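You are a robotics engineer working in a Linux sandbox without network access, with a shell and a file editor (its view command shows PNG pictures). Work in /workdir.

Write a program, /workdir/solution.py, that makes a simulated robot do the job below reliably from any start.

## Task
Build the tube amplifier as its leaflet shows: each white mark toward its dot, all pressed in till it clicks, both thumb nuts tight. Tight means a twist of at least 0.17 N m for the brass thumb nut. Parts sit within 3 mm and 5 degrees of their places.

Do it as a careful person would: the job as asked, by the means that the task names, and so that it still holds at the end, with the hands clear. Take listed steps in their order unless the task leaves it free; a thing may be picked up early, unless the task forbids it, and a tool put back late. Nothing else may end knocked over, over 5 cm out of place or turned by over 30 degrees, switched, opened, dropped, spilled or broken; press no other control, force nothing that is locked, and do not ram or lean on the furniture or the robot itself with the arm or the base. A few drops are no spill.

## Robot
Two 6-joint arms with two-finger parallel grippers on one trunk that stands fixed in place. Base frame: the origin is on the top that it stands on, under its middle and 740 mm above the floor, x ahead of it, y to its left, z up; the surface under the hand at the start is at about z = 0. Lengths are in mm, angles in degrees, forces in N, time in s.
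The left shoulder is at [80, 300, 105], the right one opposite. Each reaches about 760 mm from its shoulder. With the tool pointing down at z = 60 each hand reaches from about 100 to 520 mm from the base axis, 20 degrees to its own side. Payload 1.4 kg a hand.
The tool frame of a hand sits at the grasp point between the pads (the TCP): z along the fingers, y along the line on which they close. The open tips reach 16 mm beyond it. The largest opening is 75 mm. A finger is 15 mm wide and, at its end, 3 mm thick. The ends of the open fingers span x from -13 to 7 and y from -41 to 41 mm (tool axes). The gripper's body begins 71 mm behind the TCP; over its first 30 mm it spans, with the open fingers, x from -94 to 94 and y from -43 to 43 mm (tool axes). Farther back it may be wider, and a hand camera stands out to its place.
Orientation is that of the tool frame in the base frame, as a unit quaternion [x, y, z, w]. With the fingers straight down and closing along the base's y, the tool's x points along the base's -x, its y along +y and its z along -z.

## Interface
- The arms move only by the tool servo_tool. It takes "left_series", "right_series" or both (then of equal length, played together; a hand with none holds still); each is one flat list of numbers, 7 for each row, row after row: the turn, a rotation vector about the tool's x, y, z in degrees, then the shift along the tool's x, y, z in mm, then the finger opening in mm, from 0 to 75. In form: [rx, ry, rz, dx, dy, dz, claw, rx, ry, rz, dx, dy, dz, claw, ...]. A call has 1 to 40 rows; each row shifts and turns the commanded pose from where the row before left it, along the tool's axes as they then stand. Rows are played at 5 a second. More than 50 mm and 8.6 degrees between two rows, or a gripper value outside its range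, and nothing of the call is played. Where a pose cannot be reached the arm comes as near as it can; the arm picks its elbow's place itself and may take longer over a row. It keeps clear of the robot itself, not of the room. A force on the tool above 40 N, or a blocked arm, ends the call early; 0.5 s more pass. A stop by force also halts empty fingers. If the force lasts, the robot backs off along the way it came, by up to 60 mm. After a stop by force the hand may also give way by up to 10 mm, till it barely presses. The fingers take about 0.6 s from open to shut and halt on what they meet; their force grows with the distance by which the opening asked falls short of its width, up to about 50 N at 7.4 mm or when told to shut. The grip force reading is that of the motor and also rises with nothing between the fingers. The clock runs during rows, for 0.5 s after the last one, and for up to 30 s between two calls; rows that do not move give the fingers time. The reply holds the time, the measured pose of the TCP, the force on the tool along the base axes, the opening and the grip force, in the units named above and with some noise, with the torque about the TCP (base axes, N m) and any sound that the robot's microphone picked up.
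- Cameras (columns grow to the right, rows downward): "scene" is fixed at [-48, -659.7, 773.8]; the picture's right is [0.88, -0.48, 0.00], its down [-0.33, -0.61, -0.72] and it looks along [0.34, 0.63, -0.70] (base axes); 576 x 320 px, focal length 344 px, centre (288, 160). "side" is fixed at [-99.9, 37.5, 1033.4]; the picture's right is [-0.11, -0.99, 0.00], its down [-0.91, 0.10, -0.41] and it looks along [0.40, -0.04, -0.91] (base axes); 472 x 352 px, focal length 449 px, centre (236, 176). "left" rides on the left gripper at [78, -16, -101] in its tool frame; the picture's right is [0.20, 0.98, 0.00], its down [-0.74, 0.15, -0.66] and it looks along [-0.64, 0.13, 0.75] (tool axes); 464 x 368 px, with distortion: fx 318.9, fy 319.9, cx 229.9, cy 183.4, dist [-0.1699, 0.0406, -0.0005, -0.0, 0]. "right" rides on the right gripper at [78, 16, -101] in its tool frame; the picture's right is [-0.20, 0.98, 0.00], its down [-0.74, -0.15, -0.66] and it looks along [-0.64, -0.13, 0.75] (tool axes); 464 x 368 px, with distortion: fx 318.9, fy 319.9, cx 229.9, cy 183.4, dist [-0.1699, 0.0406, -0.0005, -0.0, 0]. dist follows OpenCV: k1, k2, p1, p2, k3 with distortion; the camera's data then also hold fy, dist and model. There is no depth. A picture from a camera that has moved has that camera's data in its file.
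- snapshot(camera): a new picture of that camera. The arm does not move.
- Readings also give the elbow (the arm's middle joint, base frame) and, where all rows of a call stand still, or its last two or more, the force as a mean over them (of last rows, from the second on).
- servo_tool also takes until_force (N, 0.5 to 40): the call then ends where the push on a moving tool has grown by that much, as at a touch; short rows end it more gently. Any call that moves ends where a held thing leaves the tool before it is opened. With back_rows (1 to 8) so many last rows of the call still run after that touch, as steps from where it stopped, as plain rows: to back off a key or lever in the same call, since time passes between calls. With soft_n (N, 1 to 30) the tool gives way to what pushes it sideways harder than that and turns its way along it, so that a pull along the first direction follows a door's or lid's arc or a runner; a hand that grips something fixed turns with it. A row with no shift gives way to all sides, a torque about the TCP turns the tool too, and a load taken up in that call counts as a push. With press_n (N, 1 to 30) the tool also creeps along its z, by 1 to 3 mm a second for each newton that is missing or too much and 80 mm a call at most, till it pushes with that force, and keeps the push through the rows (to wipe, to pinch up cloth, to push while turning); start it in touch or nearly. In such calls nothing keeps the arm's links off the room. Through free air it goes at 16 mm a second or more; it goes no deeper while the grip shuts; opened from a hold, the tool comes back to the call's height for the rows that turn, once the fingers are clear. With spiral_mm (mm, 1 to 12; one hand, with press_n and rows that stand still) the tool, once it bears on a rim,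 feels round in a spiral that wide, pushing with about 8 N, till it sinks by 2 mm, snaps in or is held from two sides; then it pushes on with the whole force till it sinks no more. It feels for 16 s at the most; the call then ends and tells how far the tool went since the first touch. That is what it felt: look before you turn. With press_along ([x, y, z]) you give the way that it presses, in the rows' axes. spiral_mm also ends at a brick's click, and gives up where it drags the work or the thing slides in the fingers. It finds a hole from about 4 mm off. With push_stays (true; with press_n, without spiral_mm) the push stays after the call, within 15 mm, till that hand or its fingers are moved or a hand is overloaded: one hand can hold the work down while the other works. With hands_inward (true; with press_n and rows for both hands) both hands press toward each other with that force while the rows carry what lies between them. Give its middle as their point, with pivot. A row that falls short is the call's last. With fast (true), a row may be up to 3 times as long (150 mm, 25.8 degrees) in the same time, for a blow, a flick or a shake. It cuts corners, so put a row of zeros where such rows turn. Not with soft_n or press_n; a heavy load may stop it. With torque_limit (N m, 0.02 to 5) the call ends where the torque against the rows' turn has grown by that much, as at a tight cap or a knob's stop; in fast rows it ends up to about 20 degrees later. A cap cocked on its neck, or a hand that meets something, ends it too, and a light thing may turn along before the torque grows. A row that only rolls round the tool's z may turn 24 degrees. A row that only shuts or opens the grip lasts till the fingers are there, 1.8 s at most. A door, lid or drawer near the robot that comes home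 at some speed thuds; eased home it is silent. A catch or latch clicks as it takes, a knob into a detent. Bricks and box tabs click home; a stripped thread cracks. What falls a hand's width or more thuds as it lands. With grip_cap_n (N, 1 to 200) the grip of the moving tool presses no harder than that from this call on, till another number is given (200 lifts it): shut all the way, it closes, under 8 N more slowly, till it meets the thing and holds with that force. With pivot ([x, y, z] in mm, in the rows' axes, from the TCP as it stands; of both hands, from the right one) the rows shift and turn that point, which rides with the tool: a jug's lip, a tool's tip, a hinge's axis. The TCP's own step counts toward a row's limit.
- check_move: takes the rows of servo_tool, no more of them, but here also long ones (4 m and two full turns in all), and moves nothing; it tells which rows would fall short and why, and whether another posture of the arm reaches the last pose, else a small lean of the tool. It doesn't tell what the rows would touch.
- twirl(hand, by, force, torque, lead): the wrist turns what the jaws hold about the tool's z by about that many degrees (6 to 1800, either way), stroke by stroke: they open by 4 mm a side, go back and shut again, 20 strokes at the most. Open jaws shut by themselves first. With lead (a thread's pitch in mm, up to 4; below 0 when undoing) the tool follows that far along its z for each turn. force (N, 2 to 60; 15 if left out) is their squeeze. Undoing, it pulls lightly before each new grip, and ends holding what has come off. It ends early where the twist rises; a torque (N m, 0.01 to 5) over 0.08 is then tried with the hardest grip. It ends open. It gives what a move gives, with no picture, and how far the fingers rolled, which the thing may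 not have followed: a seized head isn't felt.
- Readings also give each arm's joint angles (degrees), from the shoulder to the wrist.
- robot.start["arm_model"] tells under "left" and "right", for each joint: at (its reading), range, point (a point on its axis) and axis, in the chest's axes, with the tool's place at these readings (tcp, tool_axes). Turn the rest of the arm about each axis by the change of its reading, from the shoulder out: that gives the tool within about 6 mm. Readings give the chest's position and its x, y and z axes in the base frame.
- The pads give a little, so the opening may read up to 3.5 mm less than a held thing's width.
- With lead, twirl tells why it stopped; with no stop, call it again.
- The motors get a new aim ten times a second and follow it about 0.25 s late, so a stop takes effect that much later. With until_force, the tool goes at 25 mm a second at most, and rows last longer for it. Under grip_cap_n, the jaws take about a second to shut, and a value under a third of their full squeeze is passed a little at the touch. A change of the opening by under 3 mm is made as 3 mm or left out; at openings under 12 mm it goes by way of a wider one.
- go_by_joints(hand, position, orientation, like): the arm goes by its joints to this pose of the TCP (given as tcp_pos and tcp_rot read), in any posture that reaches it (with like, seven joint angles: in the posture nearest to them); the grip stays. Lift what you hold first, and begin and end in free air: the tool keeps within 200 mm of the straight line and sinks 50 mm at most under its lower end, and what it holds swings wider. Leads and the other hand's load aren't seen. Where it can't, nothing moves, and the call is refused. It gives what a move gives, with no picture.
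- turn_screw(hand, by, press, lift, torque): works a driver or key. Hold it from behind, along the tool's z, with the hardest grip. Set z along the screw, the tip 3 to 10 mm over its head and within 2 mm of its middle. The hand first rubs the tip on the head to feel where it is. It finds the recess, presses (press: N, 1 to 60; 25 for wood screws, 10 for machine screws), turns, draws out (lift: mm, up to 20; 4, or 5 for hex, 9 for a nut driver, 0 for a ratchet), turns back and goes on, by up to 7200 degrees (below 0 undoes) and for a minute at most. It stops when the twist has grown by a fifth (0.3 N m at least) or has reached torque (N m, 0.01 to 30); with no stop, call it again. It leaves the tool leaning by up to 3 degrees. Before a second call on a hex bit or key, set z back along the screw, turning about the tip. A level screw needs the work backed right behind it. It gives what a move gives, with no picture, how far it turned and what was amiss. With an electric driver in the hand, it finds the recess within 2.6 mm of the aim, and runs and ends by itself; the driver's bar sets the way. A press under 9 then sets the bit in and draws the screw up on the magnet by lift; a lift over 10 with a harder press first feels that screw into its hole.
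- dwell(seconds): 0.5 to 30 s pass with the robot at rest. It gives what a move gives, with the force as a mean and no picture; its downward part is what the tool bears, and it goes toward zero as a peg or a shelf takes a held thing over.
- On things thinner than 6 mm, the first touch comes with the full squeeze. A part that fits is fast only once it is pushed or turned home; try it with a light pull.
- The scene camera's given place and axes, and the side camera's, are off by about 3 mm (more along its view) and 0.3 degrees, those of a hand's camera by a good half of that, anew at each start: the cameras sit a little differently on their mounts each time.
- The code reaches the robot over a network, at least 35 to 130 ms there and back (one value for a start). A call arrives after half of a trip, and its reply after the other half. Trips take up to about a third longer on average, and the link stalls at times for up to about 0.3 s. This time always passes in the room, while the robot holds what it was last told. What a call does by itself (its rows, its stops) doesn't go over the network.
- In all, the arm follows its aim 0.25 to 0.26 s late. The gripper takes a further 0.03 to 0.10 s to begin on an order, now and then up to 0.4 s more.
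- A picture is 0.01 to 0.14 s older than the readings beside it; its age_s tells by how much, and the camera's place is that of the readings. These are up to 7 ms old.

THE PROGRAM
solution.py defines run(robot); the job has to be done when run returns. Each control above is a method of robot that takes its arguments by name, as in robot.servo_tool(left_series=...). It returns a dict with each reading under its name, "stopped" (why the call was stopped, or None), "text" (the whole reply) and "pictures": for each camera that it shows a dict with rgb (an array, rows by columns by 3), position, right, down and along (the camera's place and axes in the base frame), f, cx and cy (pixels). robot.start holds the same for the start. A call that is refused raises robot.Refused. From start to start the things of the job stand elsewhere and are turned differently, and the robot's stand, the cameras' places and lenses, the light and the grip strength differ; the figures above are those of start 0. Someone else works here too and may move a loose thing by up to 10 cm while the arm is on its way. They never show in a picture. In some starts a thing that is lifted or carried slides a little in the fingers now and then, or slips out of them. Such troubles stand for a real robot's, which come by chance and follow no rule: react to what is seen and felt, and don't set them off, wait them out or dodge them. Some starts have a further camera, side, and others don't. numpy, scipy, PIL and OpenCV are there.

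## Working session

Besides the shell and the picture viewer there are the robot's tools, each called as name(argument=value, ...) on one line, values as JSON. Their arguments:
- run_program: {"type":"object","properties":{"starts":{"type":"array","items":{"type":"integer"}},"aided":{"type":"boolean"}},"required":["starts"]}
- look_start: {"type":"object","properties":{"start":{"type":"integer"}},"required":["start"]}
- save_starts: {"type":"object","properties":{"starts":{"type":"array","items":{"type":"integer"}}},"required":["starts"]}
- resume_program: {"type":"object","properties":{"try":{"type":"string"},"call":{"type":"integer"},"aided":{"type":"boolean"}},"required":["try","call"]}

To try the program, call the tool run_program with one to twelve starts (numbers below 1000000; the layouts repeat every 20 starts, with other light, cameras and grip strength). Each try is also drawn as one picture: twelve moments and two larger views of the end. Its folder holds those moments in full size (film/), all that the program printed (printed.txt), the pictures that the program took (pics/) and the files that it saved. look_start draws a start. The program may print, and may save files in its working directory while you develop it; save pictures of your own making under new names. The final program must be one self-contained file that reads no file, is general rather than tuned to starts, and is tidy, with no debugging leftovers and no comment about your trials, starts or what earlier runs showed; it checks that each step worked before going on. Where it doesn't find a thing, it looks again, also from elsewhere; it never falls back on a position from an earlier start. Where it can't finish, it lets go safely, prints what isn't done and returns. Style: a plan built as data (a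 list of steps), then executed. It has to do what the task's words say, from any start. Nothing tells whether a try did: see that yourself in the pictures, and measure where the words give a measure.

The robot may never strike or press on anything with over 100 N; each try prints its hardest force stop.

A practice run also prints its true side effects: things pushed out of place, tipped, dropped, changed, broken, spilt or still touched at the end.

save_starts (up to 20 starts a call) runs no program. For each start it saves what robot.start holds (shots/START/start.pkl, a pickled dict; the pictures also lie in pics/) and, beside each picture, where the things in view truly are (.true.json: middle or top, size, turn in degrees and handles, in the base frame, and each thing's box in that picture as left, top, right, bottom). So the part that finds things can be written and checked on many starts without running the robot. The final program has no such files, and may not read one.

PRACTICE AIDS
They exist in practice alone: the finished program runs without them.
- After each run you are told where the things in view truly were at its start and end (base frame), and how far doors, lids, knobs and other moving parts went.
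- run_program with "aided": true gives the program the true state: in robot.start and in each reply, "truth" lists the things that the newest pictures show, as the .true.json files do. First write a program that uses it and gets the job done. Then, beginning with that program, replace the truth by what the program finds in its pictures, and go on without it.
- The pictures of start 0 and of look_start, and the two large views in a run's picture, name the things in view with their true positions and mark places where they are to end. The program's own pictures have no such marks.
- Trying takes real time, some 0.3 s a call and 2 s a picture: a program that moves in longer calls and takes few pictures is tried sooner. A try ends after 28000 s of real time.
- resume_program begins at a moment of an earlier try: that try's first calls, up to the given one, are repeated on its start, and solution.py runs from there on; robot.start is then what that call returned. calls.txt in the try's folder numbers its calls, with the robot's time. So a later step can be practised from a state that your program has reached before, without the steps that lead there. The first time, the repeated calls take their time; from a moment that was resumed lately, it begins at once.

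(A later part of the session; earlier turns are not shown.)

```bash
cd /workdir; cat src/a_base.py src/b_arm.py
```

```text
"""Builds the tube amplifier of the leaflet with two soft arms and their hand cameras.

The arms' readings are off by degrees, so each arm is first calibrated on the chassis, whose
shape is known. Every part is found by its outline, and steered into its place by a picture
that shows the part and the chassis together. Lengths are in mm, angles in degrees.
"""
import functools
import itertools
from dataclasses import dataclass, replace
from typing import Callable

import cv2
import numpy as np
from scipy.sparse.csgraph import dijkstra
from scipy.spatial.transform import Rotation

UP = np.array([0.0, 0.0, 1.0])
HANDS = ("left", "right")


class Trouble(Exception):
    """A step did not go as it should."""


class Stopped(Trouble):
    """A move ended early."""


# ---------------------------------------------------------------- geometry

def turn(vector):
    """The rotation matrix of a rotation vector."""
    return cv2.Rodrigues(np.radians(np.asarray(vector, float)))[0]


def angles(rotation):
    """The rotation vector of a rotation matrix."""
    skew = (rotation - rotation.T)[[2, 0, 1], [1, 2, 0]] / 2
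    sine, cosine = np.linalg.norm(skew), (np.trace(rotation) - 1) / 2
    if cosine < -0.9:
        return Rotation.from_matrix(rotation).as_rotvec(degrees=True)
    return np.degrees(skew * (np.arctan2(sine, cosine) / sine if sine > 1e-9 else 1.0))


def frame(place=(0, 0, 0), rotation=np.eye(3)):
    pose = np.eye(4)
    pose[:3, :3], pose[:3, 3] = rotation, place
    return pose


def upright(place, yaw=0.0):
    return frame(place, turn(UP * yaw))


def tool_pose(place, yaw, lean):
    """Fingers down, closing level, and leaning away from the camera's side by lean."""
    return frame(place, turn(UP * yaw) @ turn([0, -lean, 0]) @ np.diag([-1.0, 1.0, -1.0]))


def inverse(pose):
    return frame(-pose[:3, 3] @ pose[:3, :3], pose[:3, :3].T)


def carry(pose, points):
    return np.asarray(points, float) @ pose[:3, :3].T + pose[:3, 3]


def shifted(pose, shift):
    return frame(pose[:3, 3] + shift, pose[:3, :3])


def nudged(pose, step):
    """The pose shifted by step[:3] and turned about its own origin by step[3:]."""
    return frame(pose[:3, 3] + step[:3], turn(step[3:]) @ pose[:3, :3])


def gap(start, end):
    """The step that nudges start into end."""
    return np.r_[end[:3, 3] - start[:3, 3], angles(end[:3, :3] @ start[:3, :3].T)]


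def between(start, end, shift, swing):
    """Poses from start (left out) to end, at most shift and swing apart."""
    step = gap(start, end)
    count = int(max(np.linalg.norm(step[:3]) / shift, np.linalg.norm(step[3:]) / swing)) + 1
    return [nudged(start, step * (i + 1) / count) for i in range(count)]


def unit(vector):
    return vector / np.linalg.norm(vector)


def wrap(angle):
    return (angle + 180.0) % 360.0 - 180.0


def bearing(vector):
    return float(np.degrees(np.arctan2(vector[1], vector[0])))


def yaw_of(pose):
    """The heading of an upright thing or of a hand whose fingers close level."""
    return wrap(bearing(pose[:3, 1]) - 90.0)


def lean_of(pose):
    return float(np.degrees(np.arctan2(-pose[2, 0], -pose[2, 2])))


def tilt_of(pose):
    return float(np.degrees(np.arccos(np.clip(pose[2, 2], -1, 1))))


def minimise(misses, values, rounds=4, outlier=3.0):
    """Gauss-Newton on misses that are scaled to their deviations; large ones count less."""
    values = np.array(values, float)
    for done in range(rounds):
        miss = misses(values)
        slopes = np.array([misses(values + step) - miss for step in np.eye(len(values)) * 0.01]).T
        slopes *= 100.0
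        weights = outlier / np.maximum(np.abs(miss), outlier) if done else np.ones(len(miss))
        values -= np.linalg.lstsq(slopes * np.sqrt(weights)[:, None], miss * np.sqrt(weights))[0]
    return values


# ---------------------------------------------------------------- the arms

class Chain:
    """The kinematics of one arm, with a model of how its readings err."""

    # Joint offsets, sag of the three pitch joints, shift and turn of the base and of the camera.
    SPREAD = np.repeat([0.7, 3.0, 0.7, 3.0, 0.7, 1.8, 0.2], 3)
    # The joints' springs in N m per radian.
    STIFFNESS = np.array([85.0, 85.0, 85.0, 11.0, 11.0, 11.0])
    # Points in the left hand's tool frame, and how far they have to stay from its own upper arm.
    BUMPERS = np.array([(77, -20, -129, 80), (78, 0, -101, 80), (0, 0, 0, 80), (-40, 0, -65, 129)])

    def __init__(self, model, chest):
        self.used = [i for i, axis in enumerate(model["axis"]) if any(axis)]
        self.home = np.array(model["at"])[self.used]
        self.limits = np.array(model["range"])[self.used]
        self.points = carry(chest, np.array(model["point"])[self.used])
        axes = np.array(model["axis"])[self.used] @ chest[:3, :3].T
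        self.axes = axes / np.linalg.norm(axes, axis=1, keepdims=True)
        tool_axes = Rotation.from_matrix(np.array(model["tool_axes"]).T).as_matrix()
        self.tool = chest @ frame(model["tcp"], tool_axes)
        self.home_jacobian = self.forward(self.home)[1]
        self.side = np.sign(self.points[0, 1])
        self.errors = np.zeros(len(self.SPREAD))
        self.berth = 0.0
        self.guess = self.home

    def forward(self, joints):
        """The tool's pose, its Jacobian and the joints' places."""
        rotation, shift, points, axes = np.eye(3), np.zeros(3), [], []
        for point, axis, angle in zip(self.points, self.axes, joints - self.home):
            points.append(rotation @ point + shift)
            axes.append(rotation @ axis)
            rotation = rotation @ turn(axis * angle)
            shift = points[-1] - rotation @ point
        pose = frame(shift, rotation) @ self.tool
        axes, points = np.array(axes), np.array(points)
        return pose, np.vstack([np.radians(np.cross(axes, pose[:3, 3] - points)).T, axes.T]), points

    def solve(self, pose):
        """Joint angles for a pose, whatever their limits, or None."""
        for start in (self.guess, self.home):
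            joints = start.copy()
            for _ in range(25):
                reached, jacobian, _ = self.forward(joints)
                miss = gap(reached, pose)
                if np.abs(miss).max() < 0.02:
                    if self.margin(joints) > 0:
                        self.guess = joints
                    return joints
                step = np.linalg.solve(jacobian.T @ jacobian + 1e-3 * np.eye(6), jacobian.T @ miss)
                joints = joints + step * min(1.0, 20.0 / np.abs(step).max())
        return None

    def margin(self, joints):
        return min((joints - self.limits[:, 0]).min(), (self.limits[:, 1] - joints).min())

    def offsets(self, jacobian, errors):
        offsets = errors[:6].copy()
        offsets[1:4] += errors[6:9] * (self.home_jacobian - jacobian)[2, 1:4] / np.radians(300.0)
        return offsets

    def footing(self, errors):
        """The base's displacement, given that the TCP is read about right at the start."""
        drift = self.home_jacobian[:3] @ errors[:6]
        return nudged(frame(self.tool[:3, 3]), errors[9:15]) @ frame(-self.tool[:3, 3] - drift)

    def correction(self, joints, errors=None):
        """The transform that takes a read pose to the true one."""
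        errors = self.errors if errors is None else errors
        read, jacobian, _ = self.forward(joints)
        true = self.forward(joints + self.offsets(jacobian, errors))[0]
        return self.footing(errors) @ true @ inverse(read)

    def mount(self, nominal, errors=None):
        """The camera's pose in the tool's frame."""
        return nudged(nominal, (self.errors if errors is None else errors)[15:])

    def joints_for(self, pose):
        """What the joints read when the tool truly is at this pose, or None."""
        joints = self.solve(inverse(self.footing(self.errors)) @ pose)
        if joints is None:
            return None
        return joints - self.offsets(self.forward(joints)[1], self.errors)

    def reaches(self, pose, margin=2.5):
        """Whether the joints allow the pose, as read and in truth, and the hand clears its arm."""
        joints, true = self.joints_for(pose), self.solve(pose)
        if joints is None or true is None or min(self.margin(joints), self.margin(true) + 1.5) < margin:
            return False
        read, _, (_, shoulder, elbow, *_) = self.forward(joints)
        upper_arm = np.vstack([np.linspace(shoulder - 100 * UP, shoulder, 4),
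                               np.linspace(shoulder, elbow, 10)])
        hand = carry(read, self.BUMPERS[:, :3] * [1, self.side, 1])
        room = np.linalg.norm(upper_arm[:, None] - hand, axis=2) - self.BUMPERS[:, 3]
        return room.min() > self.berth

    def wound(self, joints, lever, force):
        """How far a force, at a lever from the TCP, winds the joints' springs."""
        jacobian = self.forward(joints + self.errors[:6])[1]
        torque = np.degrees(jacobian[:3]).T @ force + jacobian[3:].T @ np.cross(lever, force)
        return np.degrees(torque / 1000 / self.STIFFNESS)

    def loaded(self, aim, lever, force):
        """The aim that makes the hand, resting at aim, push with just this force."""
        joints = self.solve(aim)
        if joints is None:
            raise Trouble("a pose is out of reach")
        wound = self.forward(joints + self.wound(joints, lever, force))[0]
        return wound @ inverse(self.forward(joints)[0]) @ aim


class Link:
    """The robot, its newest reply and what it has heard."""

    def __init__(self, robot):
        self.robot, self.reply, self.sounds = robot, robot.start, []

    def call(self, control, **arguments):
        reply = getattr(self.robot, control)(**arguments)
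        self.sounds += [line for line in reply["text"].splitlines() if line.startswith("heard")]
        return reply

    def play(self, aims, rest=0, **options):
        """Sends the commanded poses of one or both arms as rows, which count in tenths."""
        count = max(map(len, aims.values())) + rest
        for first in range(0, count, 40):
            series = {}
            for arm, poses in aims.items():
                rows = series[arm.name + "_series"] = []
                for index in range(first, min(first + 40, count)):
                    step = inverse(arm.aim) @ poses[index] if index < len(poses) else np.eye(4)
                    row = np.round([*angles(step[:3, :3]), *step[:3, 3], arm.claw], 1)
                    arm.aim = arm.aim @ frame(row[3:6], turn(row[:3]))
                    rows += row.tolist()
            try:
                self.reply = self.call("servo_tool", **series, **options)
                short = [line for line in self.reply["text"].splitlines() if "out of reach" in line]
                stopped = self.reply["stopped"] or " ".join(short)
            except self.robot.Refused as refusal:
                stopped = str(refusal)
            if stopped:
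                for arm in aims:
                    arm.aim = arm.reading
                    if "robot's body" in stopped:
                        arm.chain.berth = min(16.0, arm.chain.berth + 8.0)
                raise Stopped(stopped)

    def heard(self, sound):
        return any(sound in line for line in self.sounds)


class Arm:
    """Moves one hand through true poses."""

    OPEN = 75.0

    def __init__(self, link, name):
        self.link, self.name, start = link, name, link.robot.start
        chest = frame(start["chest position"], np.array(start["chest axes"]).T)
        self.chain = Chain(start["arm_model"][name], chest)
        self.base, self.side = self.chain.points[0], self.chain.side
        self.rest = np.array([260.0, self.base[1], 210.0])
        self.aim = self.reading
        self.claw = self.OPEN
        # The camera's given place is off by a shift that stays the same in the base frame.
        camera = picture_pose(start["pictures"][name])
        self.lens = frame((78, -16 * self.side, -101), (inverse(self.reading) @ camera)[:3, :3])
        self.misplaced = (camera - self.reading @ self.lens)[:3, 3]
        # The part in the hand, its pose there as last seen, and as it was taken.
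        self.part = self.hold = self.taken = None
        # Where along the tool's y the camera sees the fingers meet.
        self.middle = 0.0

    def read(self, quantity):
        return np.array(self.link.reply["%s_%s" % (self.name, quantity)], float)

    @property
    def reading(self):
        return frame(self.read("tcp_pos"), Rotation.from_quat(self.read("tcp_rot")).as_matrix())

    @property
    def joints(self):
        return self.read("joint angles")[self.chain.used]

    @property
    def pose(self):
        return self.chain.correction(self.joints) @ self.reading

    @property
    def opening(self):
        return float(self.read("opening"))

    @property
    def parked(self):
        return np.linalg.norm(self.pose[:3, 3] - self.rest) < 30

    @property
    def lag(self):
        """How far the hand is from where it is told to be."""
        return float(np.linalg.norm(gap(self.reading, self.aim)[:3]))

    def as_read(self, pose):
        joints = self.chain.joints_for(pose)
        if joints is None:
            raise Trouble("a pose is out of the %s arm's reach" % self.name)
        return inverse(self.chain.correction(joints)) @ pose

    def play(self, aims, rest=0, **options):
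        self.link.play({self: aims}, rest, **options)

    def move(self, *poses, step=20.0, swing=6.0, rest=0):
        """Goes through true poses in straight lines."""
        aims = [self.aim]
        for pose in poses:
            aims += between(aims[-1], self.as_read(pose), step, swing)
        self.play(aims[1:], rest)

    def nudge(self, change, step=20.0, rest=0):
        """Shifts and turns the commanded pose."""
        change = np.r_[change, np.zeros(6 - len(change))]
        self.play(between(self.aim, nudged(self.aim, change), step, 6.0), rest)

    def settle(self, pose, within=0.8, tries=5):
        """Works against the joints' friction till the hand is at the pose."""
        for _ in range(tries):
            miss = gap(self.pose, pose)
            there = np.linalg.norm(miss[:3]) < within and np.linalg.norm(miss[3:]) < 0.8
            if there or self.lag > 18:
                break
            self.nudge(miss * [0.8, 0.8, 0.6, 0.6, 0.6, 0.6])

    def gives(self):
        """Whether what the hand holds follows a light pull upward."""
        low = self.pose[2, 3]
        self.nudge(UP * (9 + max(0.0, self.reading[2, 3] - self.aim[2, 3])), step=4)
        say('  pulled', round(self.pose[2, 3] - low, 1), self.read('contact_force'))
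        return self.pose[2, 3] - low > 2.5

    def fingers(self, opening, rest=2, **options):
        self.claw = float(np.clip(opening, 0.0, self.OPEN))
        self.play([], rest, **options)

    def look(self):
        """A picture of the hand's camera, placed by the calibrated readings."""
        view = View(self.link.call("snapshot", camera=self.name)["pictures"][self.name])
        view.hand, view.joints, view.opening = self.name, self.joints, self.opening
        view.reading = shifted(view.pose, -self.misplaced) @ inverse(self.lens)
        self.place(view)
        return view

    def place(self, view, errors=None):
        view.mount = self.chain.mount(self.lens, errors)
        view.pose = self.chain.correction(view.joints, errors) @ view.reading @ view.mount
```

```bash
cd /workdir; cat src/c_view.py src/d_chassis.py
```

```text
# ---------------------------------------------------------------- pictures and outlines

def picture_pose(picture):
    axes = np.array([picture["right"], picture["down"], picture["along"]]).T
    return frame(picture["position"], Rotation.from_matrix(axes).as_matrix())


# A finger's corners in the tool's frame: x, distance outward from its pad, z.
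FINGER = np.array([(7, 0, 16), (7, 3, 16), (-3, 0, 16), (-3, 3, 16), (7, 0, -20), (7, 10, -20),
                   (-38, 0, -20), (-38, 10, -20), (7, 17, -40), (-58, 17, -40), (-58, 0, -40),
                   (7, 0, -68), (7, 29, -68), (-92, 0, -68), (-92, 36, -62)], float)
RAIL_Z = -68.0


class View:
    """One picture with its camera."""

    def __init__(self, picture):
        self.rgb = np.asarray(picture["rgb"])
        self.image = cv2.GaussianBlur(self.rgb.astype(np.float32), (0, 0), 0.8)
        self.focal = np.array([picture["f"], picture.get("fy", picture["f"])])
        self.centre = np.array([picture["cx"], picture["cy"]])
        self.dist = np.array(picture.get("dist", np.zeros(5)), float)
        self.pose = picture_pose(picture)
        self.hand = self.joints = self.opening = self.reading = self.mount = None
        self.memory = {}

    @property
    def eye(self):
        return self.pose[:3, 3]

    @property
    def tool(self):
        return self.pose @ inverse(self.mount)

    def bend(self, flat):
        k1, k2, p1, p2, k3 = self.dist
        x, y = flat[..., 0], flat[..., 1]
        r2 = x * x + y * y
        skew = np.stack([2 * p1 * x * y + p2 * (r2 + 2 * x * x),
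                         p1 * (r2 + 2 * y * y) + 2 * p2 * x * y], -1)
        return (1 + r2 * (k1 + r2 * (k2 + r2 * k3)))[..., None], skew

    def pixels(self, points, pose=None):
        pose = self.pose if pose is None else pose
        local = (np.asarray(points, float) - pose[:3, 3]) @ pose[:3, :3]
        flat = np.clip(local[..., :2] / np.maximum(local[..., 2:], 1.0), -1.6, 1.6)
        scale, skew = self.bend(flat)
        return (flat * scale + skew) * self.focal + self.centre

    def rays(self, pixels):
        """Lines of sight in the camera's frame."""
        flat = bent = (np.asarray(pixels, float) - self.centre) / self.focal
        for _ in range(10):
            scale, skew = self.bend(flat)
            flat = (bent - skew) / scale
        return np.concatenate([flat, np.ones_like(flat[..., :1])], -1)

    def at_height(self, pixels, height):
        rays = self.rays(pixels) @ self.pose[:3, :3].T
        return self.eye + rays * (height - self.eye[2]) / np.minimum(rays[..., 2:], -1e-3)

    def finger_mask(self):
        """Which pixels show something else than the hand itself."""
        mask = np.ones(self.rgb.shape[:2], np.uint8)
        solids = [np.array([(x, y, z) for x in (-94, 7) for y in np.linspace(-75, 75, 13)
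                            for z in (RAIL_Z, -110)])]
        for side in (-1, 1):
            corners = (FINGER + [0, self.opening / 2, 0]) * [1, side, 1]
            solids += [corners[:8], corners[4:11], corners[[4, 6, 8, 9, 10, 11, 12, 13, 14]]]
        for solid in solids:
            hull = cv2.convexHull(np.round(self.pixels(solid, self.mount)).astype(np.int32))
            cv2.fillConvexPoly(mask, hull, 0)
        mask[[0, -1]] = mask[:, [0, -1]] = 0
        return cv2.erode(mask, np.ones((7, 7), np.uint8)) > 0

    def shows(self, pixels):
        return lookup(self.kept(View.finger_mask), pixels)

    def kept(self, function, *arguments):
        """What a function makes of this view, worked out only once."""
        key = (function, *arguments)
        if key not in self.memory:
            self.memory[key] = function(self, *arguments)
        return self.memory[key]

    def colours(self, pixels):
        flat = np.asarray(pixels, np.float32).reshape(-1, pixels.shape[-2], 2)
        colours = cv2.remap(self.image, flat, None, cv2.INTER_CUBIC, borderMode=cv2.BORDER_REPLICATE)
        return colours.reshape(*pixels.shape[:-1], 3)

    def edges(self, points, tangents, reach, pose=None):
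        """The nearest strong edge across each outline point: its pixel, normal and strength."""
        start = self.pixels(points, pose)
        along = self.pixels(points + 0.2 * tangents, pose) - start
        along /= np.linalg.norm(along, axis=1, keepdims=True) + 1e-9
        normal = along[:, ::-1] * [1, -1]
        steps = np.arange(-reach - 1.25, reach + 1.3, 0.25)
        line = start[:, None] + normal[:, None] * steps[:, None]
        profile = sum(self.colours(line + k * along[:, None]) for k in (-1.5, 0, 1.5)) / 3
        slope = np.linalg.norm(profile[:, 8:] - profile[:, :-8], axis=2)
        steps = steps[4:-4]
        peak = (slope[:, 1:-1] >= slope[:, :-2]) & (slope[:, 1:-1] >= slope[:, 2:])
        merit = peak * slope[:, 1:-1] / (1 + (steps[1:-1] / (0.7 * reach)) ** 2)
        best = merit.argmax(1)
        rows = np.arange(len(best))
        level = profile[rows, best + 5].mean(1)
        strength = peak[rows, best] * slope[rows, best + 1] / (12 + 0.12 * level)
        return start + normal * steps[best + 1, None], normal, strength


def lookup(table, pixels):
    """A table's entries at pixels; those outside get its border's."""
    x = np.clip(np.rint(pixels[..., 0]), 0, table.shape[1] - 1).astype(int)
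    y = np.clip(np.rint(pixels[..., 1]), 0, table.shape[0] - 1).astype(int)
    return table[y, x]


def arc(centre, radius, middle=0.0, half=180.0, spacing=3.0):
    """Points and tangents of a level arc."""
    count = max(4, int(np.radians(2 * half) * radius / spacing))
    turns = np.radians(middle + half * (2 * (np.arange(count) + 0.5) / count - 1))
    x, y, zero = np.cos(turns), np.sin(turns), np.zeros(count)
    return np.c_[centre[0] + radius * x, centre[1] + radius * y, centre[2] + zero, -y, x, zero]


def stroke(start, end, spacing=3.0):
    """Points and tangents of a straight line."""
    start, end = np.array(start, float), np.array(end, float)
    length = np.linalg.norm(end - start)
    count = max(1, int(length / spacing))
    points = start + (end - start) * ((np.arange(count) + 0.5) / count)[:, None]
    return np.c_[points, np.tile((end - start) / length, (count, 1))]


def flanks(eye, centre, radius, low, high, spacing=3.0):
    """The two sides of an upright cylinder as the eye sees them."""
    toward = eye[:2] - centre[:2]
    half = np.degrees(np.arccos(min(1.0, radius / np.linalg.norm(toward))))
    sides = [np.r_[centre[:2], 0] + turn(UP * (bearing(toward) + s * half))[:, 0] * radius
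             for s in (-1, 1)]
    return np.vstack([stroke(side + UP * low, side + UP * high, spacing) for side in sides])


def near_rim(eye, centre, radius, half=80.0, spacing=3.0):
    return arc(centre, radius, bearing(eye[:2] - centre[:2]), half, spacing)


def far_rim(eye, centre, radius, half=85.0, spacing=3.0):
    return arc(centre, radius, bearing(eye[:2] - centre[:2]) + 180, half, spacing)


def hidden(eye, points, pillars):
    """Which points lie behind upright cylinders (x, y, radius, low, high)."""
    covered = np.zeros(points.shape[:-1], bool)
    sight = points - eye
    square = (sight[..., :2] ** 2).sum(-1) + 1e-9
    for x, y, radius, low, high in pillars:
        nearest = sight[..., :2] @ ([x, y] - eye[:2]) / square
        spread = nearest ** 2 - (np.sum(([x, y] - eye[:2]) ** 2) - radius ** 2) / square
        half = np.sqrt(np.maximum(spread, 0))
        enter, leave = np.maximum(nearest - half, 0), np.minimum(nearest + half, 1)
        first, last = eye[2] + sight[..., 2] * enter, eye[2] + sight[..., 2] * leave
        covered |= ((leave > enter) & (np.minimum(first, last) < high)
                    & (np.maximum(first, last) > low))
    return covered


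@dataclass
class Fit:
    pose: np.ndarray
    support: float = 0.0
    count: int = 0
    weight: np.ndarray = None


def fit_outline(view, pose, outline, spread, reaches, pillars=(), spots=None, prior=None):
    """Moves a thing from pose till its outline lies on the picture's edges.

    outline(eye) gives points and tangents in the thing's frame. spread tells how far the thing
    may lie from the prior pose: six deviations, or a whitening matrix. spots pairs points of
    the thing with the pixels that may show them.
    """
    prior = pose if prior is None else prior
    whiten = np.diag(1 / np.asarray(spread, float)) if np.ndim(spread) == 1 else spread
    marks, blobs = spots if spots and len(spots[1]) else (np.zeros((0, 3)), np.zeros((1, 2)))
    fit = Fit(pose)
    for reach in reaches:
        shape = outline(carry(inverse(fit.pose), view.eye))
        points = carry(fit.pose, shape[:, :3])
        seen = view.shows(view.pixels(points)) & ~hidden(view.eye, points, pillars)
        if seen.sum() < 8:
            return Fit(pose)
        found, normal, strength = view.edges(points[seen], shape[seen, 3:] @ fit.pose[:3, :3].T,
                                             reach)
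        trust = np.clip(strength - 0.3, 0, 1)
        apart = np.linalg.norm(view.pixels(carry(fit.pose, marks))[:, None] - blobs, axis=2)
        close = apart.min(1) < 1.5 * reach
        model = np.vstack([shape[seen, :3], marks[close], marks[close]])
        found = np.vstack([found] + [blobs[apart.argmin(1)[close]]] * 2)
        normal = np.vstack([normal, np.repeat(np.eye(2), close.sum(), 0)])
        trust = np.r_[trust, np.full(2 * close.sum(), 10.0)]

        def misses(moved):
            return ((view.pixels(carry(moved, model)) - found) * normal).sum(1)

        steps = np.eye(6) * 0.01
        slopes = np.array([misses(nudged(fit.pose, step)) for step in steps]).T
        slopes = (slopes - misses(fit.pose)[:, None]) / 0.01
        for _ in range(5):
            miss = misses(fit.pose)
            weights = trust / (1 + (miss / (0.25 * reach)) ** 2) / (0.4 + 0.2 * reach) ** 2
            fit.weight = slopes.T @ (slopes * weights[:, None])
            pull = slopes.T @ (weights * miss) + whiten.T @ whiten @ gap(prior, fit.pose)
            fit.pose = nudged(fit.pose, -np.linalg.solve(fit.weight + whiten.T @ whiten, pull))
        on_edge = (np.abs(misses(fit.pose)) < 1.0) & (trust > 0.2)
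        fit.count = int(on_edge.sum())
        fit.support = float(on_edge.mean())
    return fit


def white_dots(view):
    """The pixels of small white spots on a reddish ground."""
    light = view.image.min(2)
    ground = cv2.morphologyEx(light, cv2.MORPH_OPEN,
                              cv2.getStructuringElement(cv2.MORPH_ELLIPSE, (25, 25)))
    ground = np.minimum(ground, cv2.medianBlur(light.astype(np.uint8), 31))
    peak = cv2.dilate(light, np.ones((5, 5), np.uint8))
    bright = (light > (peak + ground) / 2) & (peak > 1.5 * ground + 20)
    dots = []
    for x, y, w, h, area in cv2.connectedComponentsWithStats(bright.astype(np.uint8))[2][1:]:
        window = np.s_[y - 3:y + h + 3, x - 3:x + w + 3]
        if (not 8 <= area <= 450 or area < 0.58 * w * h or max(w, h) > 2.4 * min(w, h)
                or min(x, y) < 3 or light[window].shape != (h + 6, w + 6)):
            continue
        patch = view.image[window]
        ring = np.r_[patch[0], patch[-1], patch[:, 0], patch[:, -1]]
        around, top = np.median(ring, 0), light[window].max()
        if (around[0] < 1.1 * around[1]
                or np.percentile(ring.min(1), 92) > 0.7 * around.min() + 0.3 * top):
            continue
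        mass = np.clip((light[window] - around.min()) / (top - around.min()) * 2.5 - 0.75, 0, 1)
        rows, columns = np.mgrid[window]
        dots.append([(mass * columns).sum() / mass.sum(), (mass * rows).sum() / mass.sum()])
    return np.array(dots).reshape(-1, 2)


# ---------------------------------------------------------------- the chassis

# The kit's measures. The chassis' frame lies on its top at the middle socket, x to the rear.
MAT_Z, RACK_Z, DECK_Z = 9.0, 25.5, 60.2
DOTS = np.array([(32, 115, 0), (39, 40, 0), (39, -40, 0), (32, -115, 0), (-21, 65, 0), (-21, 0, 0),
                 (-21, -65, 0), (-42.5, 125, 0), (-42.5, -125, 0)], float)
SOCKETS = [(60, 115), (60, 40), (60, -40), (60, -115), (0, 65), (0, 0), (0, -65)]
COLLARS = [(-61.5, 56), (-61.5, 0), (-61.5, -56)]
SHAFTS = [(-63.3, 125), (-63.3, -125)]
POSTS = [(0, 125), (0, -125)]
SOCKET_R, SOCKET_Z = 16.75, 14.6
FLANGE_R, FLANGE_Z, COLLAR_R, COLLAR_Z = 16.0, 6.75, 11.35, 18.85
SHAFT_R, SHAFT_Z = 2.8, 15.3
POST_R, POST_Z, STUD_R, STUD_Z = 6.9, 114.0, 3.0, 126.0


def chassis_outline(eye, covered=()):
    """The edges of the sockets, collars and posts; covered names those that hold a part."""
    shapes = []
    for socket in SOCKETS:
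        shapes += [near_rim(eye, np.r_[socket, 0], SOCKET_R, 70),
                   flanks(eye, np.array(socket), SOCKET_R, 2, SOCKET_Z - 2)]
        if socket not in covered:
            shapes.append(far_rim(eye, np.r_[socket, SOCKET_Z], SOCKET_R))
    for collar in COLLARS:
        shapes.append(near_rim(eye, np.r_[collar, FLANGE_Z], FLANGE_R, 100))
        if collar not in covered:
            shapes.append(arc(np.r_[collar, COLLAR_Z], COLLAR_R))
    shapes += [flanks(eye, np.array(post), POST_R, 8, POST_Z - 5, 8) for post in POSTS]
    return np.vstack(shapes)


def chassis_guesses(view, dots):
    """Poses of the chassis that put three or more of its dots on dots in the picture."""
    flat = view.at_height(dots, DECK_Z)
    near = np.linalg.norm(flat - view.eye, axis=1) < 480
    dots, seen, known = dots[near], flat[near, :2] @ [1, 1j], DOTS[:, :2] @ [1, 1j]
    matches = {}
    for i, j in itertools.combinations(range(len(seen)), 2):
        for a, b in itertools.permutations(range(len(known)), 2):
            factor = (seen[i] - seen[j]) / (known[a] - known[b])
            if abs(abs(factor) - 1) > 0.3 or abs(np.angle(factor, deg=True)) > 50:
                continue
            origin = seen[i] - factor * known[a]
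            apart = np.abs((known * factor + origin)[:, None] - seen)
            pairs = tuple((k, apart[k].argmin()) for k in np.flatnonzero(apart.min(1) < 11))
            if len(pairs) >= 3:
                matches[pairs] = upright([origin.real, origin.imag, DECK_Z],
                                         np.angle(factor, deg=True))
    guesses = []
    for pairs in sorted(matches, key=len, reverse=True)[:25]:
        marks, blobs = (list(indices) for indices in zip(*pairs))

        def misses(step):
            moved = view.pixels(carry(nudged(matches[pairs], step), DOTS[marks]))
            return np.r_[(moved - dots[blobs]).ravel() / 0.5, step / [99, 99, 20, 4, 4, 99]]

        step = minimise(misses, np.zeros(6), 6, 1.0)
        pose = nudged(matches[pairs], step)
        apart = np.linalg.norm(view.pixels(carry(pose, DOTS))[:, None] - dots, axis=2).min(1)
        if tilt_of(pose) < 12:
            guesses.append(((apart < 1.5).sum() - np.abs(misses(step)).sum() / 50, pose))
    return [pose for _, pose in sorted(guesses, key=lambda guess: -guess[0])[:3]]


def find_chassis(view, pillars=(), covered=()):
    """The chassis' pose as this view has it, with no earlier knowledge; or None."""
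    dots = white_dots(view)
    fits = [fit_outline(view, pose, lambda eye: chassis_outline(eye, covered),
                        [30, 30, 20, 4, 4, 10], (5, 3, 2), pillars, (DOTS, dots))
            for pose in chassis_guesses(view, dots)]
    fits = [fit for fit in fits if fit.support > 0.55 and fit.count > 70]
    return max(fits, key=lambda fit: fit.count, default=None)


def track_chassis(view, pose, doubt=1.0, pillars=(), covered=()):
    """The chassis' pose as this view has it, near a known one; or None."""
    fit = fit_outline(view, pose, lambda eye: chassis_outline(eye, covered),
                      doubt * np.array([2, 2, 1.5, 0.4, 0.4, 0.5]), (8 * doubt ** 0.5, 5, 3, 2),
                      pillars, (DOTS, white_dots(view)))
    return fit if fit.support > 0.55 and fit.count > 30 else None


def calibrate(arms, sightings):
    """Fits the arms' error models to views of the chassis.

    Gives the chassis' pose, and the hands of the views that agree with it.
    """
    size = len(Chain.SPREAD)
    first = sightings[0][0].pose @ sightings[0][1]

    def misses(values):
        chassis = upright([*values[-3:-1], DECK_Z], values[-1])
        errors = dict(zip(HANDS, values[:-3].reshape(2, size)))
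        parts = [errors[hand] / Chain.SPREAD for hand in HANDS]
        for view, seen in sightings:
            arms[view.hand].place(view, errors[view.hand])
            parts.append(gap(view.pose, chassis @ inverse(seen)) / ([0.7] * 3 + [0.18] * 3))
        return np.concatenate(parts)

    start = np.r_[[*arms["left"].chain.errors, *arms["right"].chain.errors], first[:2, 3],
                  yaw_of(first)]
    values = minimise(misses, start)
    for hand, errors in zip(HANDS, values[:-3].reshape(2, size)):
        arms[hand].chain.errors = errors
    worst = np.abs(misses(values)[2 * size:]).reshape(-1, 6).max(1)
    return (upright([*values[-3:-1], DECK_Z], values[-1]),
            [view.hand for (view, _), miss in zip(sightings, worst) if miss < 5])
```

```bash
cd /workdir; cat src/e_parts.py src/e_search.py
```

```text
# ---------------------------------------------------------------- the parts

@dataclass(frozen=True, eq=False)
class Kind:
    """A part's shape, from the middle of its body's bottom, turned as it sits on the chassis."""
    name: str
    radius: float
    height: float
    width: float                    # the grip's opening when it is held
    grip: float                     # the height at which it is held
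    stands: float = MAT_Z           # the height at which it is laid out
    spigot: float = 0.0             # how far it goes on below its body
    sunk: float = 0.0               # up to what height it is hidden unless it is held
    square: bool = False
    length: float = 0.0             # of a flat bar, how far it runs along y to either side
    holes: tuple = ()               # y, radius
    walls: tuple = ()               # radius, low, high
    rims: tuple = ()                # radius, height: edges that show on the near side
    rings: tuple = ()               # radius, height: edges that show all round
    stripe: tuple = ()              # the white mark on its wall: x, low, high
    pointer: tuple = ()             # the white mark on its top: from x, to x, half width
    paints: tuple = ()              # colour, radius, height
    hue: str = "grey"               # the colour of its middle, from any side
    pins: tuple = ()                # the radius of their circle, low, high
    any_way: bool = False           # whether it may be seen from below, too

    @property
    def marked(self):
        return bool(self.stripe or self.pointer)

    def lifted(self):
        """The same kind with nothing of it hidden."""
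        return replace(self, sunk=0.0)

    def plain(self):
        """The same kind in any colour, as glare or shade may make it."""
        return replace(self, paints=())

    def fallen(self):
        """The same kind lying about, with its mark anywhere."""
        return replace(self.lifted, stripe=(), pointer=(), any_way=True,
                       paints=tuple(paint for paint in self.paints if paint[2] < self.height - 3))

    @property
    def racked(self):
        return bool(self.spigot or self.sunk)

    @property
    def girth(self):
        """How high its axis is when it lies on its side."""
        return self.width / 2 if self.square else self.radius

    @property
    def depth(self):
        """How deep it stands in its rack."""
        return RACK_Z - self.stands + self.spigot if self.racked else 0.0

    def body(self, eye, spacing=3.0):
        axis = np.zeros(2)
        shapes = [flanks(eye, axis, *wall, 1.3 * spacing) for wall in self.walls]
        shapes += [near_rim(eye, UP * z, radius, 180 if z < 1 and eye[2] < -radius else 75, spacing)
                   for radius, z in self.rims]
        shapes += [arc(UP * z, radius, spacing=spacing) if eye[2] > z or not self.any_way
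                   else near_rim(eye, UP * z, radius, 75, spacing)
                   for radius, z in self.rings if eye[2] > z or radius > 0.6 * self.radius]
        if self.square:
            shapes.append(box_edges(eye, self.width / 2 + 0.2, self.height, 1.3 * spacing))
        if self.length:
            corners = [(x * self.radius, y * self.length, self.height)
                       for x, y in ((1, 1), (-1, 1), (-1, -1), (1, -1), (1, 1))]
            shapes += [stroke(start, end, spacing * (2.5 if start[0] == end[0] else 1))
                       for start, end in zip(corners, corners[1:])]
            shapes += [arc((0, y, self.height), radius, spacing=spacing * radius / 6)
                       for y, radius in self.holes]
        shape = np.vstack(shapes)
        return shape[shape[:, 2] >= self.sunk]

    def pin_edges(self, eye):
        """Lines along those of its pins that the eye can see."""
        radius, low, high = self.pins
        feet = near_rim(eye, np.zeros(3), radius, 90, radius / 2.5)[:, :3]
        shape = np.vstack([stroke(foot + UP * low, foot + UP * high, 1.6) for foot in feet])
        return shape[~hidden(eye, shape[:, :3], [(0, 0, self.girth, high + 1, self.height)])]

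    def outline(self, eye):
        shapes = [self.body(eye)]
        if self.stripe and eye[0] < 2 * self.stripe[0] - 0.4 * abs(eye[1]):
            x, low, high = self.stripe
            shapes += [stroke((x, y, low + 1.5), (x, y, high - 1.5)) for y in (-2.2, 2.2)]
            shapes += [stroke((x, -1, z), (x, 1, z), 1.0) for z in (low, high)]
        if self.pointer:
            (start, end, half), z = self.pointer, self.height + 0.3
            shapes += [stroke((start + 1, y, z), (end - 1, y, z), 2.0) for y in (-half, half)]
            shapes += [stroke((x, -0.5, z), (x, 0.5, z)) for x in (start, end)]
        return np.vstack(shapes)

    def hull(self):
        """Points on its surface."""
        rings = [arc(UP * z, self.radius, spacing=8)[:, :3]
                 for z in np.linspace(0, self.height, int(self.height / 12) + 2)]
        return np.vstack(rings + [-UP * self.spigot])


def box_edges(eye, half, height, spacing, rounding=5.0):
    """The silhouette of a square box with rounded edges."""
    core = np.array([half, half, height / 2]) - rounding
    shapes = []
    for first, second, along in (np.roll(np.eye(3), shift, 0) for shift in range(3)):
        for one, other in itertools.product((first, -first), (second, -second)):
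            middle = UP * height / 2 + (one + other) * core
            facing = (eye - middle) @ one - rounding, (eye - middle) @ other - rounding
            if facing[0] * facing[1] < 0:
                middle += rounding * (abs(facing[1]) * one + abs(facing[0]) * other) / np.hypot(*facing)
                shapes.append(stroke(middle - along * core, middle + along * core, spacing))
    return np.vstack(shapes)


IN_RACK = dict(stands=RACK_Z, spigot=13.5, pins=(8.7, -10, -1.5))
TRANSFORMER = Kind("transformer", 29.0, 58.7, 45.8, 37.0, **IN_RACK, square=True,
                   stripe=(-23.3, 5.4, 54.8), pointer=(-19.5, -4.0, 2.1),
                   paints=(("green", 21, 35), ("green", 12, 57)), hue="green")
CAPACITOR = Kind("capacitor", 17.5, 62.6, 33.8, 39.0, **IN_RACK, walls=((17.35, 5, 56),),
                 rims=((16.4, 0.95),), rings=((13.2, 62.1),), stripe=(-18.25, 1.8, 60.7),
                 pointer=(-17.9, -4.2, 2.1),
                 paints=(("blue", 17, 20), ("blue", 17, 45), ("grey", 8, 62)), hue="blue")
POWER_TUBE = Kind("power tube", 16.3, 80.0, 28.8, 52.0, **IN_RACK,
                  walls=((15.9, 3, 17), (14.9, 30, 62)),
                  rims=((15.9, 0.5), (12.25, 29.3), (12.25, 64.3), (11.1, 76.9)),
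                  stripe=(-16.4, 1.1, 22.4), paints=(("red", 16, 8), ("red", 16, 17)))
RECTIFIER = Kind("rectifier tube", 16.3, 92.0, 28.8, 54.0, **IN_RACK,
                 walls=((15.9, 3, 17), (14.9, 30, 73)),
                 rims=((15.9, 0.5), (12.25, 29.3), (12.25, 76.3), (11.1, 88.9)),
                 stripe=(-16.4, 1.1, 22.4), paints=(("dark", 16, 8), ("dark", 16, 17)))
SMALL_TUBE = Kind("small tube", 10.5, 56.0, 19.3, 36.0, sunk=19.0, walls=((10.55, 9, 45),),
                  rims=((9.55, 6.8), (8.7, 11.5), (8.75, 45.6), (7.35, 53.8)), rings=((7.35, 53.8),),
                  paints=(("slate", 3, 34),), pins=(6.0, 0.5, 5.5))
SHIELD = Kind("shield", 13.9, 53.2, 26.9, 33.0, walls=((13.75, 4, 48),), rims=((14.05, 0.3),),
              rings=((12.07, 53.2), (6.73, 53.2)), paints=(("grey", 9.5, 53), ("dark", 2, 53)))
KNOB = Kind("knob", 15.0, 22.1, 25.1, 16.0, walls=((13.0, 8, 18),), rims=((15.0, 0),),
            rings=((11.9, 22.1),), pointer=(0.0, 13.6, 1.35), paints=(("black", 13, 10),))
NUT = Kind("thumb nut", 12.7, 15.2, 24.0, 13.5, rims=((12.65, 6.1),),
           rings=((12.0, 15.2), (3.0, 15.2)), paints=(("brass", 8, 15.2),))
BAR = Kind("guard bar", 20.0, 5.0, 39.8, 2.5, stands=21.0, length=142.25,
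           holes=((0, 8.8), (32.5, 8.8), (-32.5, 8.8), (65, 8.8), (-65, 8.8), (125, 3.8), (-125, 3.8)))
# How many the kit has of each, the most distinct first.
KIT = {BAR: 1, TRANSFORMER: 2, CAPACITOR: 2, POWER_TUBE: 2, RECTIFIER: 1, NUT: 2, KNOB: 2, SHIELD: 3,
       SMALL_TUBE: 3}
KINDS = tuple(KIT)


@dataclass(eq=False)
class Part:
    kind: Kind
    pose: np.ndarray
    merit: float = 0.0
    turned: bool = False            # whether its mark has been seen
    fitted: bool = False

    @property
    def place(self):
        return self.pose[:3, 3]

    @property
    def middle(self):
        return carry(self.pose, UP * self.kind.height / 2)

    @property
    def lying(self):
        return tilt_of(self.pose) > 20

    @property
    def top(self):
        return self.middle[2] + (self.kind.girth if self.lying else self.kind.height / 2)

    @property
    def pillar(self):
        return (*self.middle[:2], self.kind.radius, 2 * self.middle[2] - self.top, self.top)

    @property
    def block(self):
        kind = self.kind
        if not self.lying:
            return block(self.pose, self.top, kind.radius, (0, kind.length))
        middle = upright(carry(self.pose, UP * (kind.height - kind.spigot) / 2), bearing(self.pose[:3, 2]))
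        return block(middle, self.top, 5.0, ((kind.height + kind.spigot) / 2 - 5, kind.girth - 5))


def toppled(kind, middle, heading, tilt=90.0):
    """The pose of a part whose top has fallen toward a heading."""
    return upright(middle, heading) @ frame(rotation=turn([0, tilt, 0])) @ frame(-UP * kind.height / 2)


# ---------------------------------------------------------------- finding parts in a picture

# Colours as ranges of hue, saturation and value.
PAINTS = {"green": ((70, 175), (0.17, 1), (0, 1)), "blue": ((200, 255), (0.33, 1), (0, 1)),
          "red": ((-18, 18), (0.6, 1), (0, 1)), "brass": ((28, 60), (0.55, 1), (0, 1)),
          "black": ((-60, 300), (0, 1), (0, 0.18)), "dark": ((-60, 300), (0, 1), (0, 0.28)),
          "grey": ((-60, 300), (0, 0.36), (0, 1)), "slate": ((-60, 300), (0, 0.4), (0, 0.4))}


def paint_map(view, paint):
    hsv = cv2.cvtColor(view.image / 255, cv2.COLOR_RGB2HSV)
    hsv[..., 0] = (hsv[..., 0] + 60) % 360 - 60
    low, high = np.array(PAINTS[paint]).T
    return ((hsv >= low) & (hsv <= high)).all(2)


def edge_maps(view):
    """For eight directions, how clearly an edge runs that way near each pixel."""
    dx, dy = (cv2.Sobel(view.image, -1, *order) / 8 for order in ((1, 0), (0, 1)))
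    level, maps = 1.5 + 0.03 * view.image.mean(2), []
    for angle in np.radians(np.arange(8) * 22.5):
        across = np.linalg.norm(dy * np.cos(angle) - dx * np.sin(angle), axis=2)
        along = np.linalg.norm(dx * np.cos(angle) + dy * np.sin(angle), axis=2)
        clear = np.clip((across - 1.2 * along) / level - 0.3, 0, 1)
        maps.append(cv2.dilate(clear.astype(np.float32), np.ones((3, 3), np.uint8)))
    return np.stack(maps, -1)


def facing(view, places, points):
    """Points, given for an eye toward -x, turned toward the camera at each of the places."""
    away = (places - view.eye)[:, :2] @ [1, 1j]
    flat = (away / np.abs(away))[:, None] * (points[:, :2] @ [1, 1j])
    return places[:, None] + np.stack([flat.real, flat.imag, 0 * flat.real + points[:, 2]], -1)


def painted(view, kind, places):
    """At which of the places the kind's colours show."""
    fits = np.ones(len(places), bool)
    for paint, radius, height in kind.paints if len(places) else ():
        pixels = view.pixels(facing(view, places, arc(UP * height, radius, 180, 60, radius / 3)[:, :3]))
        seen = view.shows(pixels)
        fits &= (lookup(view.kept(paint_map, paint), pixels) & seen).sum(1) > 0.45 * seen.sum(1)
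    return fits


def matches(view, points, onward, pillars=()):
    """How well each row of outline points, which runs toward onward, lies on edges."""
    pixels = view.pixels(points)
    ways = np.rint(np.angle((view.pixels(onward) - pixels) @ [1, 1j]) * 8 / np.pi).astype(int) % 8
    seen = view.shows(pixels) & ~hidden(view.eye, points, pillars)
    match = np.take_along_axis(lookup(view.kept(edge_maps), pixels), ways[..., None], -1)[..., 0]
    return (match * seen).sum(1) / (seen.sum(1) + 0.3 * (~seen).sum(1))


def likely_poses(view, kind, centre, reach, pillars, count):
    """The upright poses on a centre's level at which the kind's body best matches the picture."""
    places = centre + grid((-reach, reach), (-reach, reach), (0, 0), spacing=2.5)
    places = places[view.shows(view.pixels(places + UP * kind.height / 2))]
    places = places[~hidden(view.eye, places + UP * 0.7 * kind.height, pillars)]
    places = places[painted(view, kind, places)]
    if not len(places):
        return []

    def rate(shape, spin=np.eye(3)):
        points, onward = (facing(view, places, (shape[:, :3] + step * shape[:, 3:]) @ spin.T)
                          for step in (0, 0.5))
        return matches(view, points, onward, pillars)

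    if kind.holes:
        places = places[np.argsort(-rate(arc(UP * kind.height, kind.holes[0][1])))[:40]]
    found = []
    for yaw in range(180) if kind.length else range(0, 90, 9) if kind.square else [0]:
        spin = turn(UP * yaw)
        scores = rate(kind.body(spin.T @ [-180, 0, 200], 5.0), spin)
        found += [(scores[i], places[i], bearing(places[i] - view.eye) + yaw)
                  for i in np.argsort(-scores)[:300] if scores[i] > 0.4]
    poses = []
    for _, place, yaw in sorted(found, key=lambda entry: -entry[0]):
        if len(poses) < count and all(np.linalg.norm(place - pose[:3, 3]) > 7 for pose in poses):
            poses.append(upright(place, yaw))
    return poses


def turn_to_mark(view, kind, pose, pillars=()):
    """The pose turned so that the white mark lies where the picture shows one; or None."""
    lines = []
    if kind.stripe:
        x, low, high = kind.stripe
        lines.append(np.linspace((x, 0, low + 3), (x, 0, high - 3), 8))
    if kind.pointer:
        start, end, _ = kind.pointer
        lines.append(np.linspace((start + 3, 0, kind.height), (end - 2, 0, kind.height), 5))
    best, found = 0.25, None
    for yaw in range(0, 360, 90 if kind.square else 3):
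        turned = pose @ upright((0, 0, 0), yaw)
        front = carry(inverse(turned), view.eye)
        contrasts = []
        for line in lines:
            if line[0, 2] < kind.height and front[0] > 2 * line[0, 0] - 0.3 * abs(front[1]):
                continue
            points = carry(turned, [line + (0, aside, 0) for aside in (0, -4.5, 4.5)])
            pixels = view.pixels(points)
            white = view.colours(pixels).min(2) + 12
            seen = (view.shows(pixels) & ~hidden(view.eye, points, pillars)).all(0)
            if seen.sum() >= 3:
                contrasts.append(np.percentile((1 - white[1:].max(0) / white[0])[seen], 30))
        if contrasts and max(contrasts) > best:
            best, found = max(contrasts), turned
    return found


def fit_part(view, kind, pose, spread, pillars=(), start=None):
    """The part near this pose, as the picture has it: first its body, then its mark."""
    fit = fit_outline(view, pose if start is None else start, kind.body, spread, (5, 4, 3, 2), pillars,
                      prior=pose)
    turned = turn_to_mark(view, kind, fit.pose, pillars) if kind.marked else None
    if turned is not None:
        prior = pose @ upright((0, 0, 0), yaw_of(inverse(pose) @ turned))
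        fit = fit_outline(view, turned, kind.outline, spread, (3, 2), pillars, prior=prior)
    whole = len(kind.body(carry(inverse(fit.pose), view.eye)))
    merit = fit.support * min(1.0, fit.count / (0.6 * whole)) - 0.1 * (kind.marked and turned is None)
    return Part(kind, fit.pose, merit, turned is not None)


def search(view, kind, centre, reach, pillars=(), count=6):
    """The parts of a kind that show near a centre, the surest first."""
    parts = [fit_part(view, kind, pose, [4, 4, 1.5, 0.3, 0.3, 6], pillars)
             for pose in likely_poses(view, kind, centre, reach, pillars, count)]
    return apart(part for part in parts if part.merit > 0.55 and painted(view, kind, part.place[None])[0])


def likely_falls(view, kind, centre, reach, pillars, count):
    """The poses, with the middle on a centre's level, at which a fallen part best matches."""
    places = centre + grid((-reach, reach), (-reach, reach), (0, 0), spacing=2.5)
    pixels = view.pixels(places)
    hued = cv2.blur(view.kept(paint_map, kind.hue).astype(np.float32), (7, 7)) > 0.6
    places = places[view.shows(pixels) & lookup(hued, pixels) & ~hidden(view.eye, places, pillars)
                    & (np.linalg.norm(places - view.eye, axis=1) < 380)]
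    found = []
    for tilt, heading in itertools.product((90, 50) if kind.square else (90,), range(0, 360, 6)):
        pose = toppled(kind, (0, 0, 0), heading, tilt)
        shape = kind.body(carry(inverse(pose), (-140, 0, 200)), 5.0)
        scores = matches(view, *(facing(view, places, carry(pose, shape[:, :3] + step * shape[:, 3:]))
                                 for step in (0, 0.5)), pillars)
        found += [(scores[i], toppled(kind, places[i], bearing(places[i] - view.eye) + heading, tilt))
                  for i in np.argsort(-scores)[:8] if scores[i] > 0.35]
    poses = []
    for _, pose in sorted(found, key=lambda entry: -entry[0]):
        if len(poses) < count and all(np.linalg.norm(gap(pose, other) / np.repeat([9, 25], 3)) > 1
                                      for other in poses):
            poses.append(pose)
    return poses


def fit_fallen(view, kind, pose, pillars=(), doubt=1.0):
    """The fallen part near this pose. Its pins and colours tell which end is which."""
    fit = fit_outline(view, pose, kind.fallen.body, doubt * np.array([6, 6, 6, 6, 6, 6]),
                      (7, 5, 4, 3, 2), pillars)
    eye = carry(inverse(fit.pose), view.eye)
    merit = fit.support * min(1.0, fit.count / (0.6 * len(kind.fallen.body(eye))))
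    pins = kind.pin_edges(eye) if kind.pins else []
    if len(pins) > 8:
        ends = (carry(fit.pose, pins[None, :, :3] + step * pins[:, 3:]) for step in (0, 0.5))
        merit += (matches(view, *ends, pillars)[0] - 0.45) * len(pins) / 120
    for paint, radius, height in kind.fallen.paints:
        pixels = view.pixels(carry(fit.pose, near_rim(eye, UP * height, radius, 60, radius / 3)[:, :3]))
        seen = view.shows(pixels)
        merit -= 0.3 * ((lookup(view.kept(paint_map, paint), pixels) & seen).sum() < 0.3 * seen.sum())
    middle = carry(fit.pose, UP * kind.height / 2)
    return Part(kind, toppled(kind, middle, bearing(fit.pose[:3, 2]), tilt_of(fit.pose)), merit)


def search_fallen(view, kind, centre, reach, pillars=(), count=10):
    """The fallen parts of a kind that show near a centre, each either way round."""
    parts = []
    for pose in likely_falls(view, kind.fallen, centre, reach, pillars, count):
        part = fit_fallen(view, kind, pose, pillars)
        if part.merit > 0.3:
            back = toppled(kind, part.middle, bearing(-part.pose[:3, 2]), 180 - tilt_of(part.pose))
            parts += [part, fit_fallen(view, kind, back, pillars)]
    return sorted((part for part in parts if part.merit > 0.45 and part.lying),
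                  key=lambda part: -part.merit)


def share_in_view(view, part, pillars):
    """How much of a part's outline the view can show."""
    points = carry(part.pose, part.kind.body(carry(inverse(part.pose), view.eye))[:, :3])
    return (view.shows(view.pixels(points)) & ~hidden(view.eye, points, pillars)).mean()


def apart(parts):
    """The surest of the parts, so that no two stand in one place."""
    kept = []
    for part in sorted(parts, key=lambda part: -part.merit):
        if all(np.linalg.norm((part.place - other.place)[:2]) > 0.7 * (part.kind.radius + other.kind.radius)
               for other in kept):
            kept.append(part)
    return kept
```

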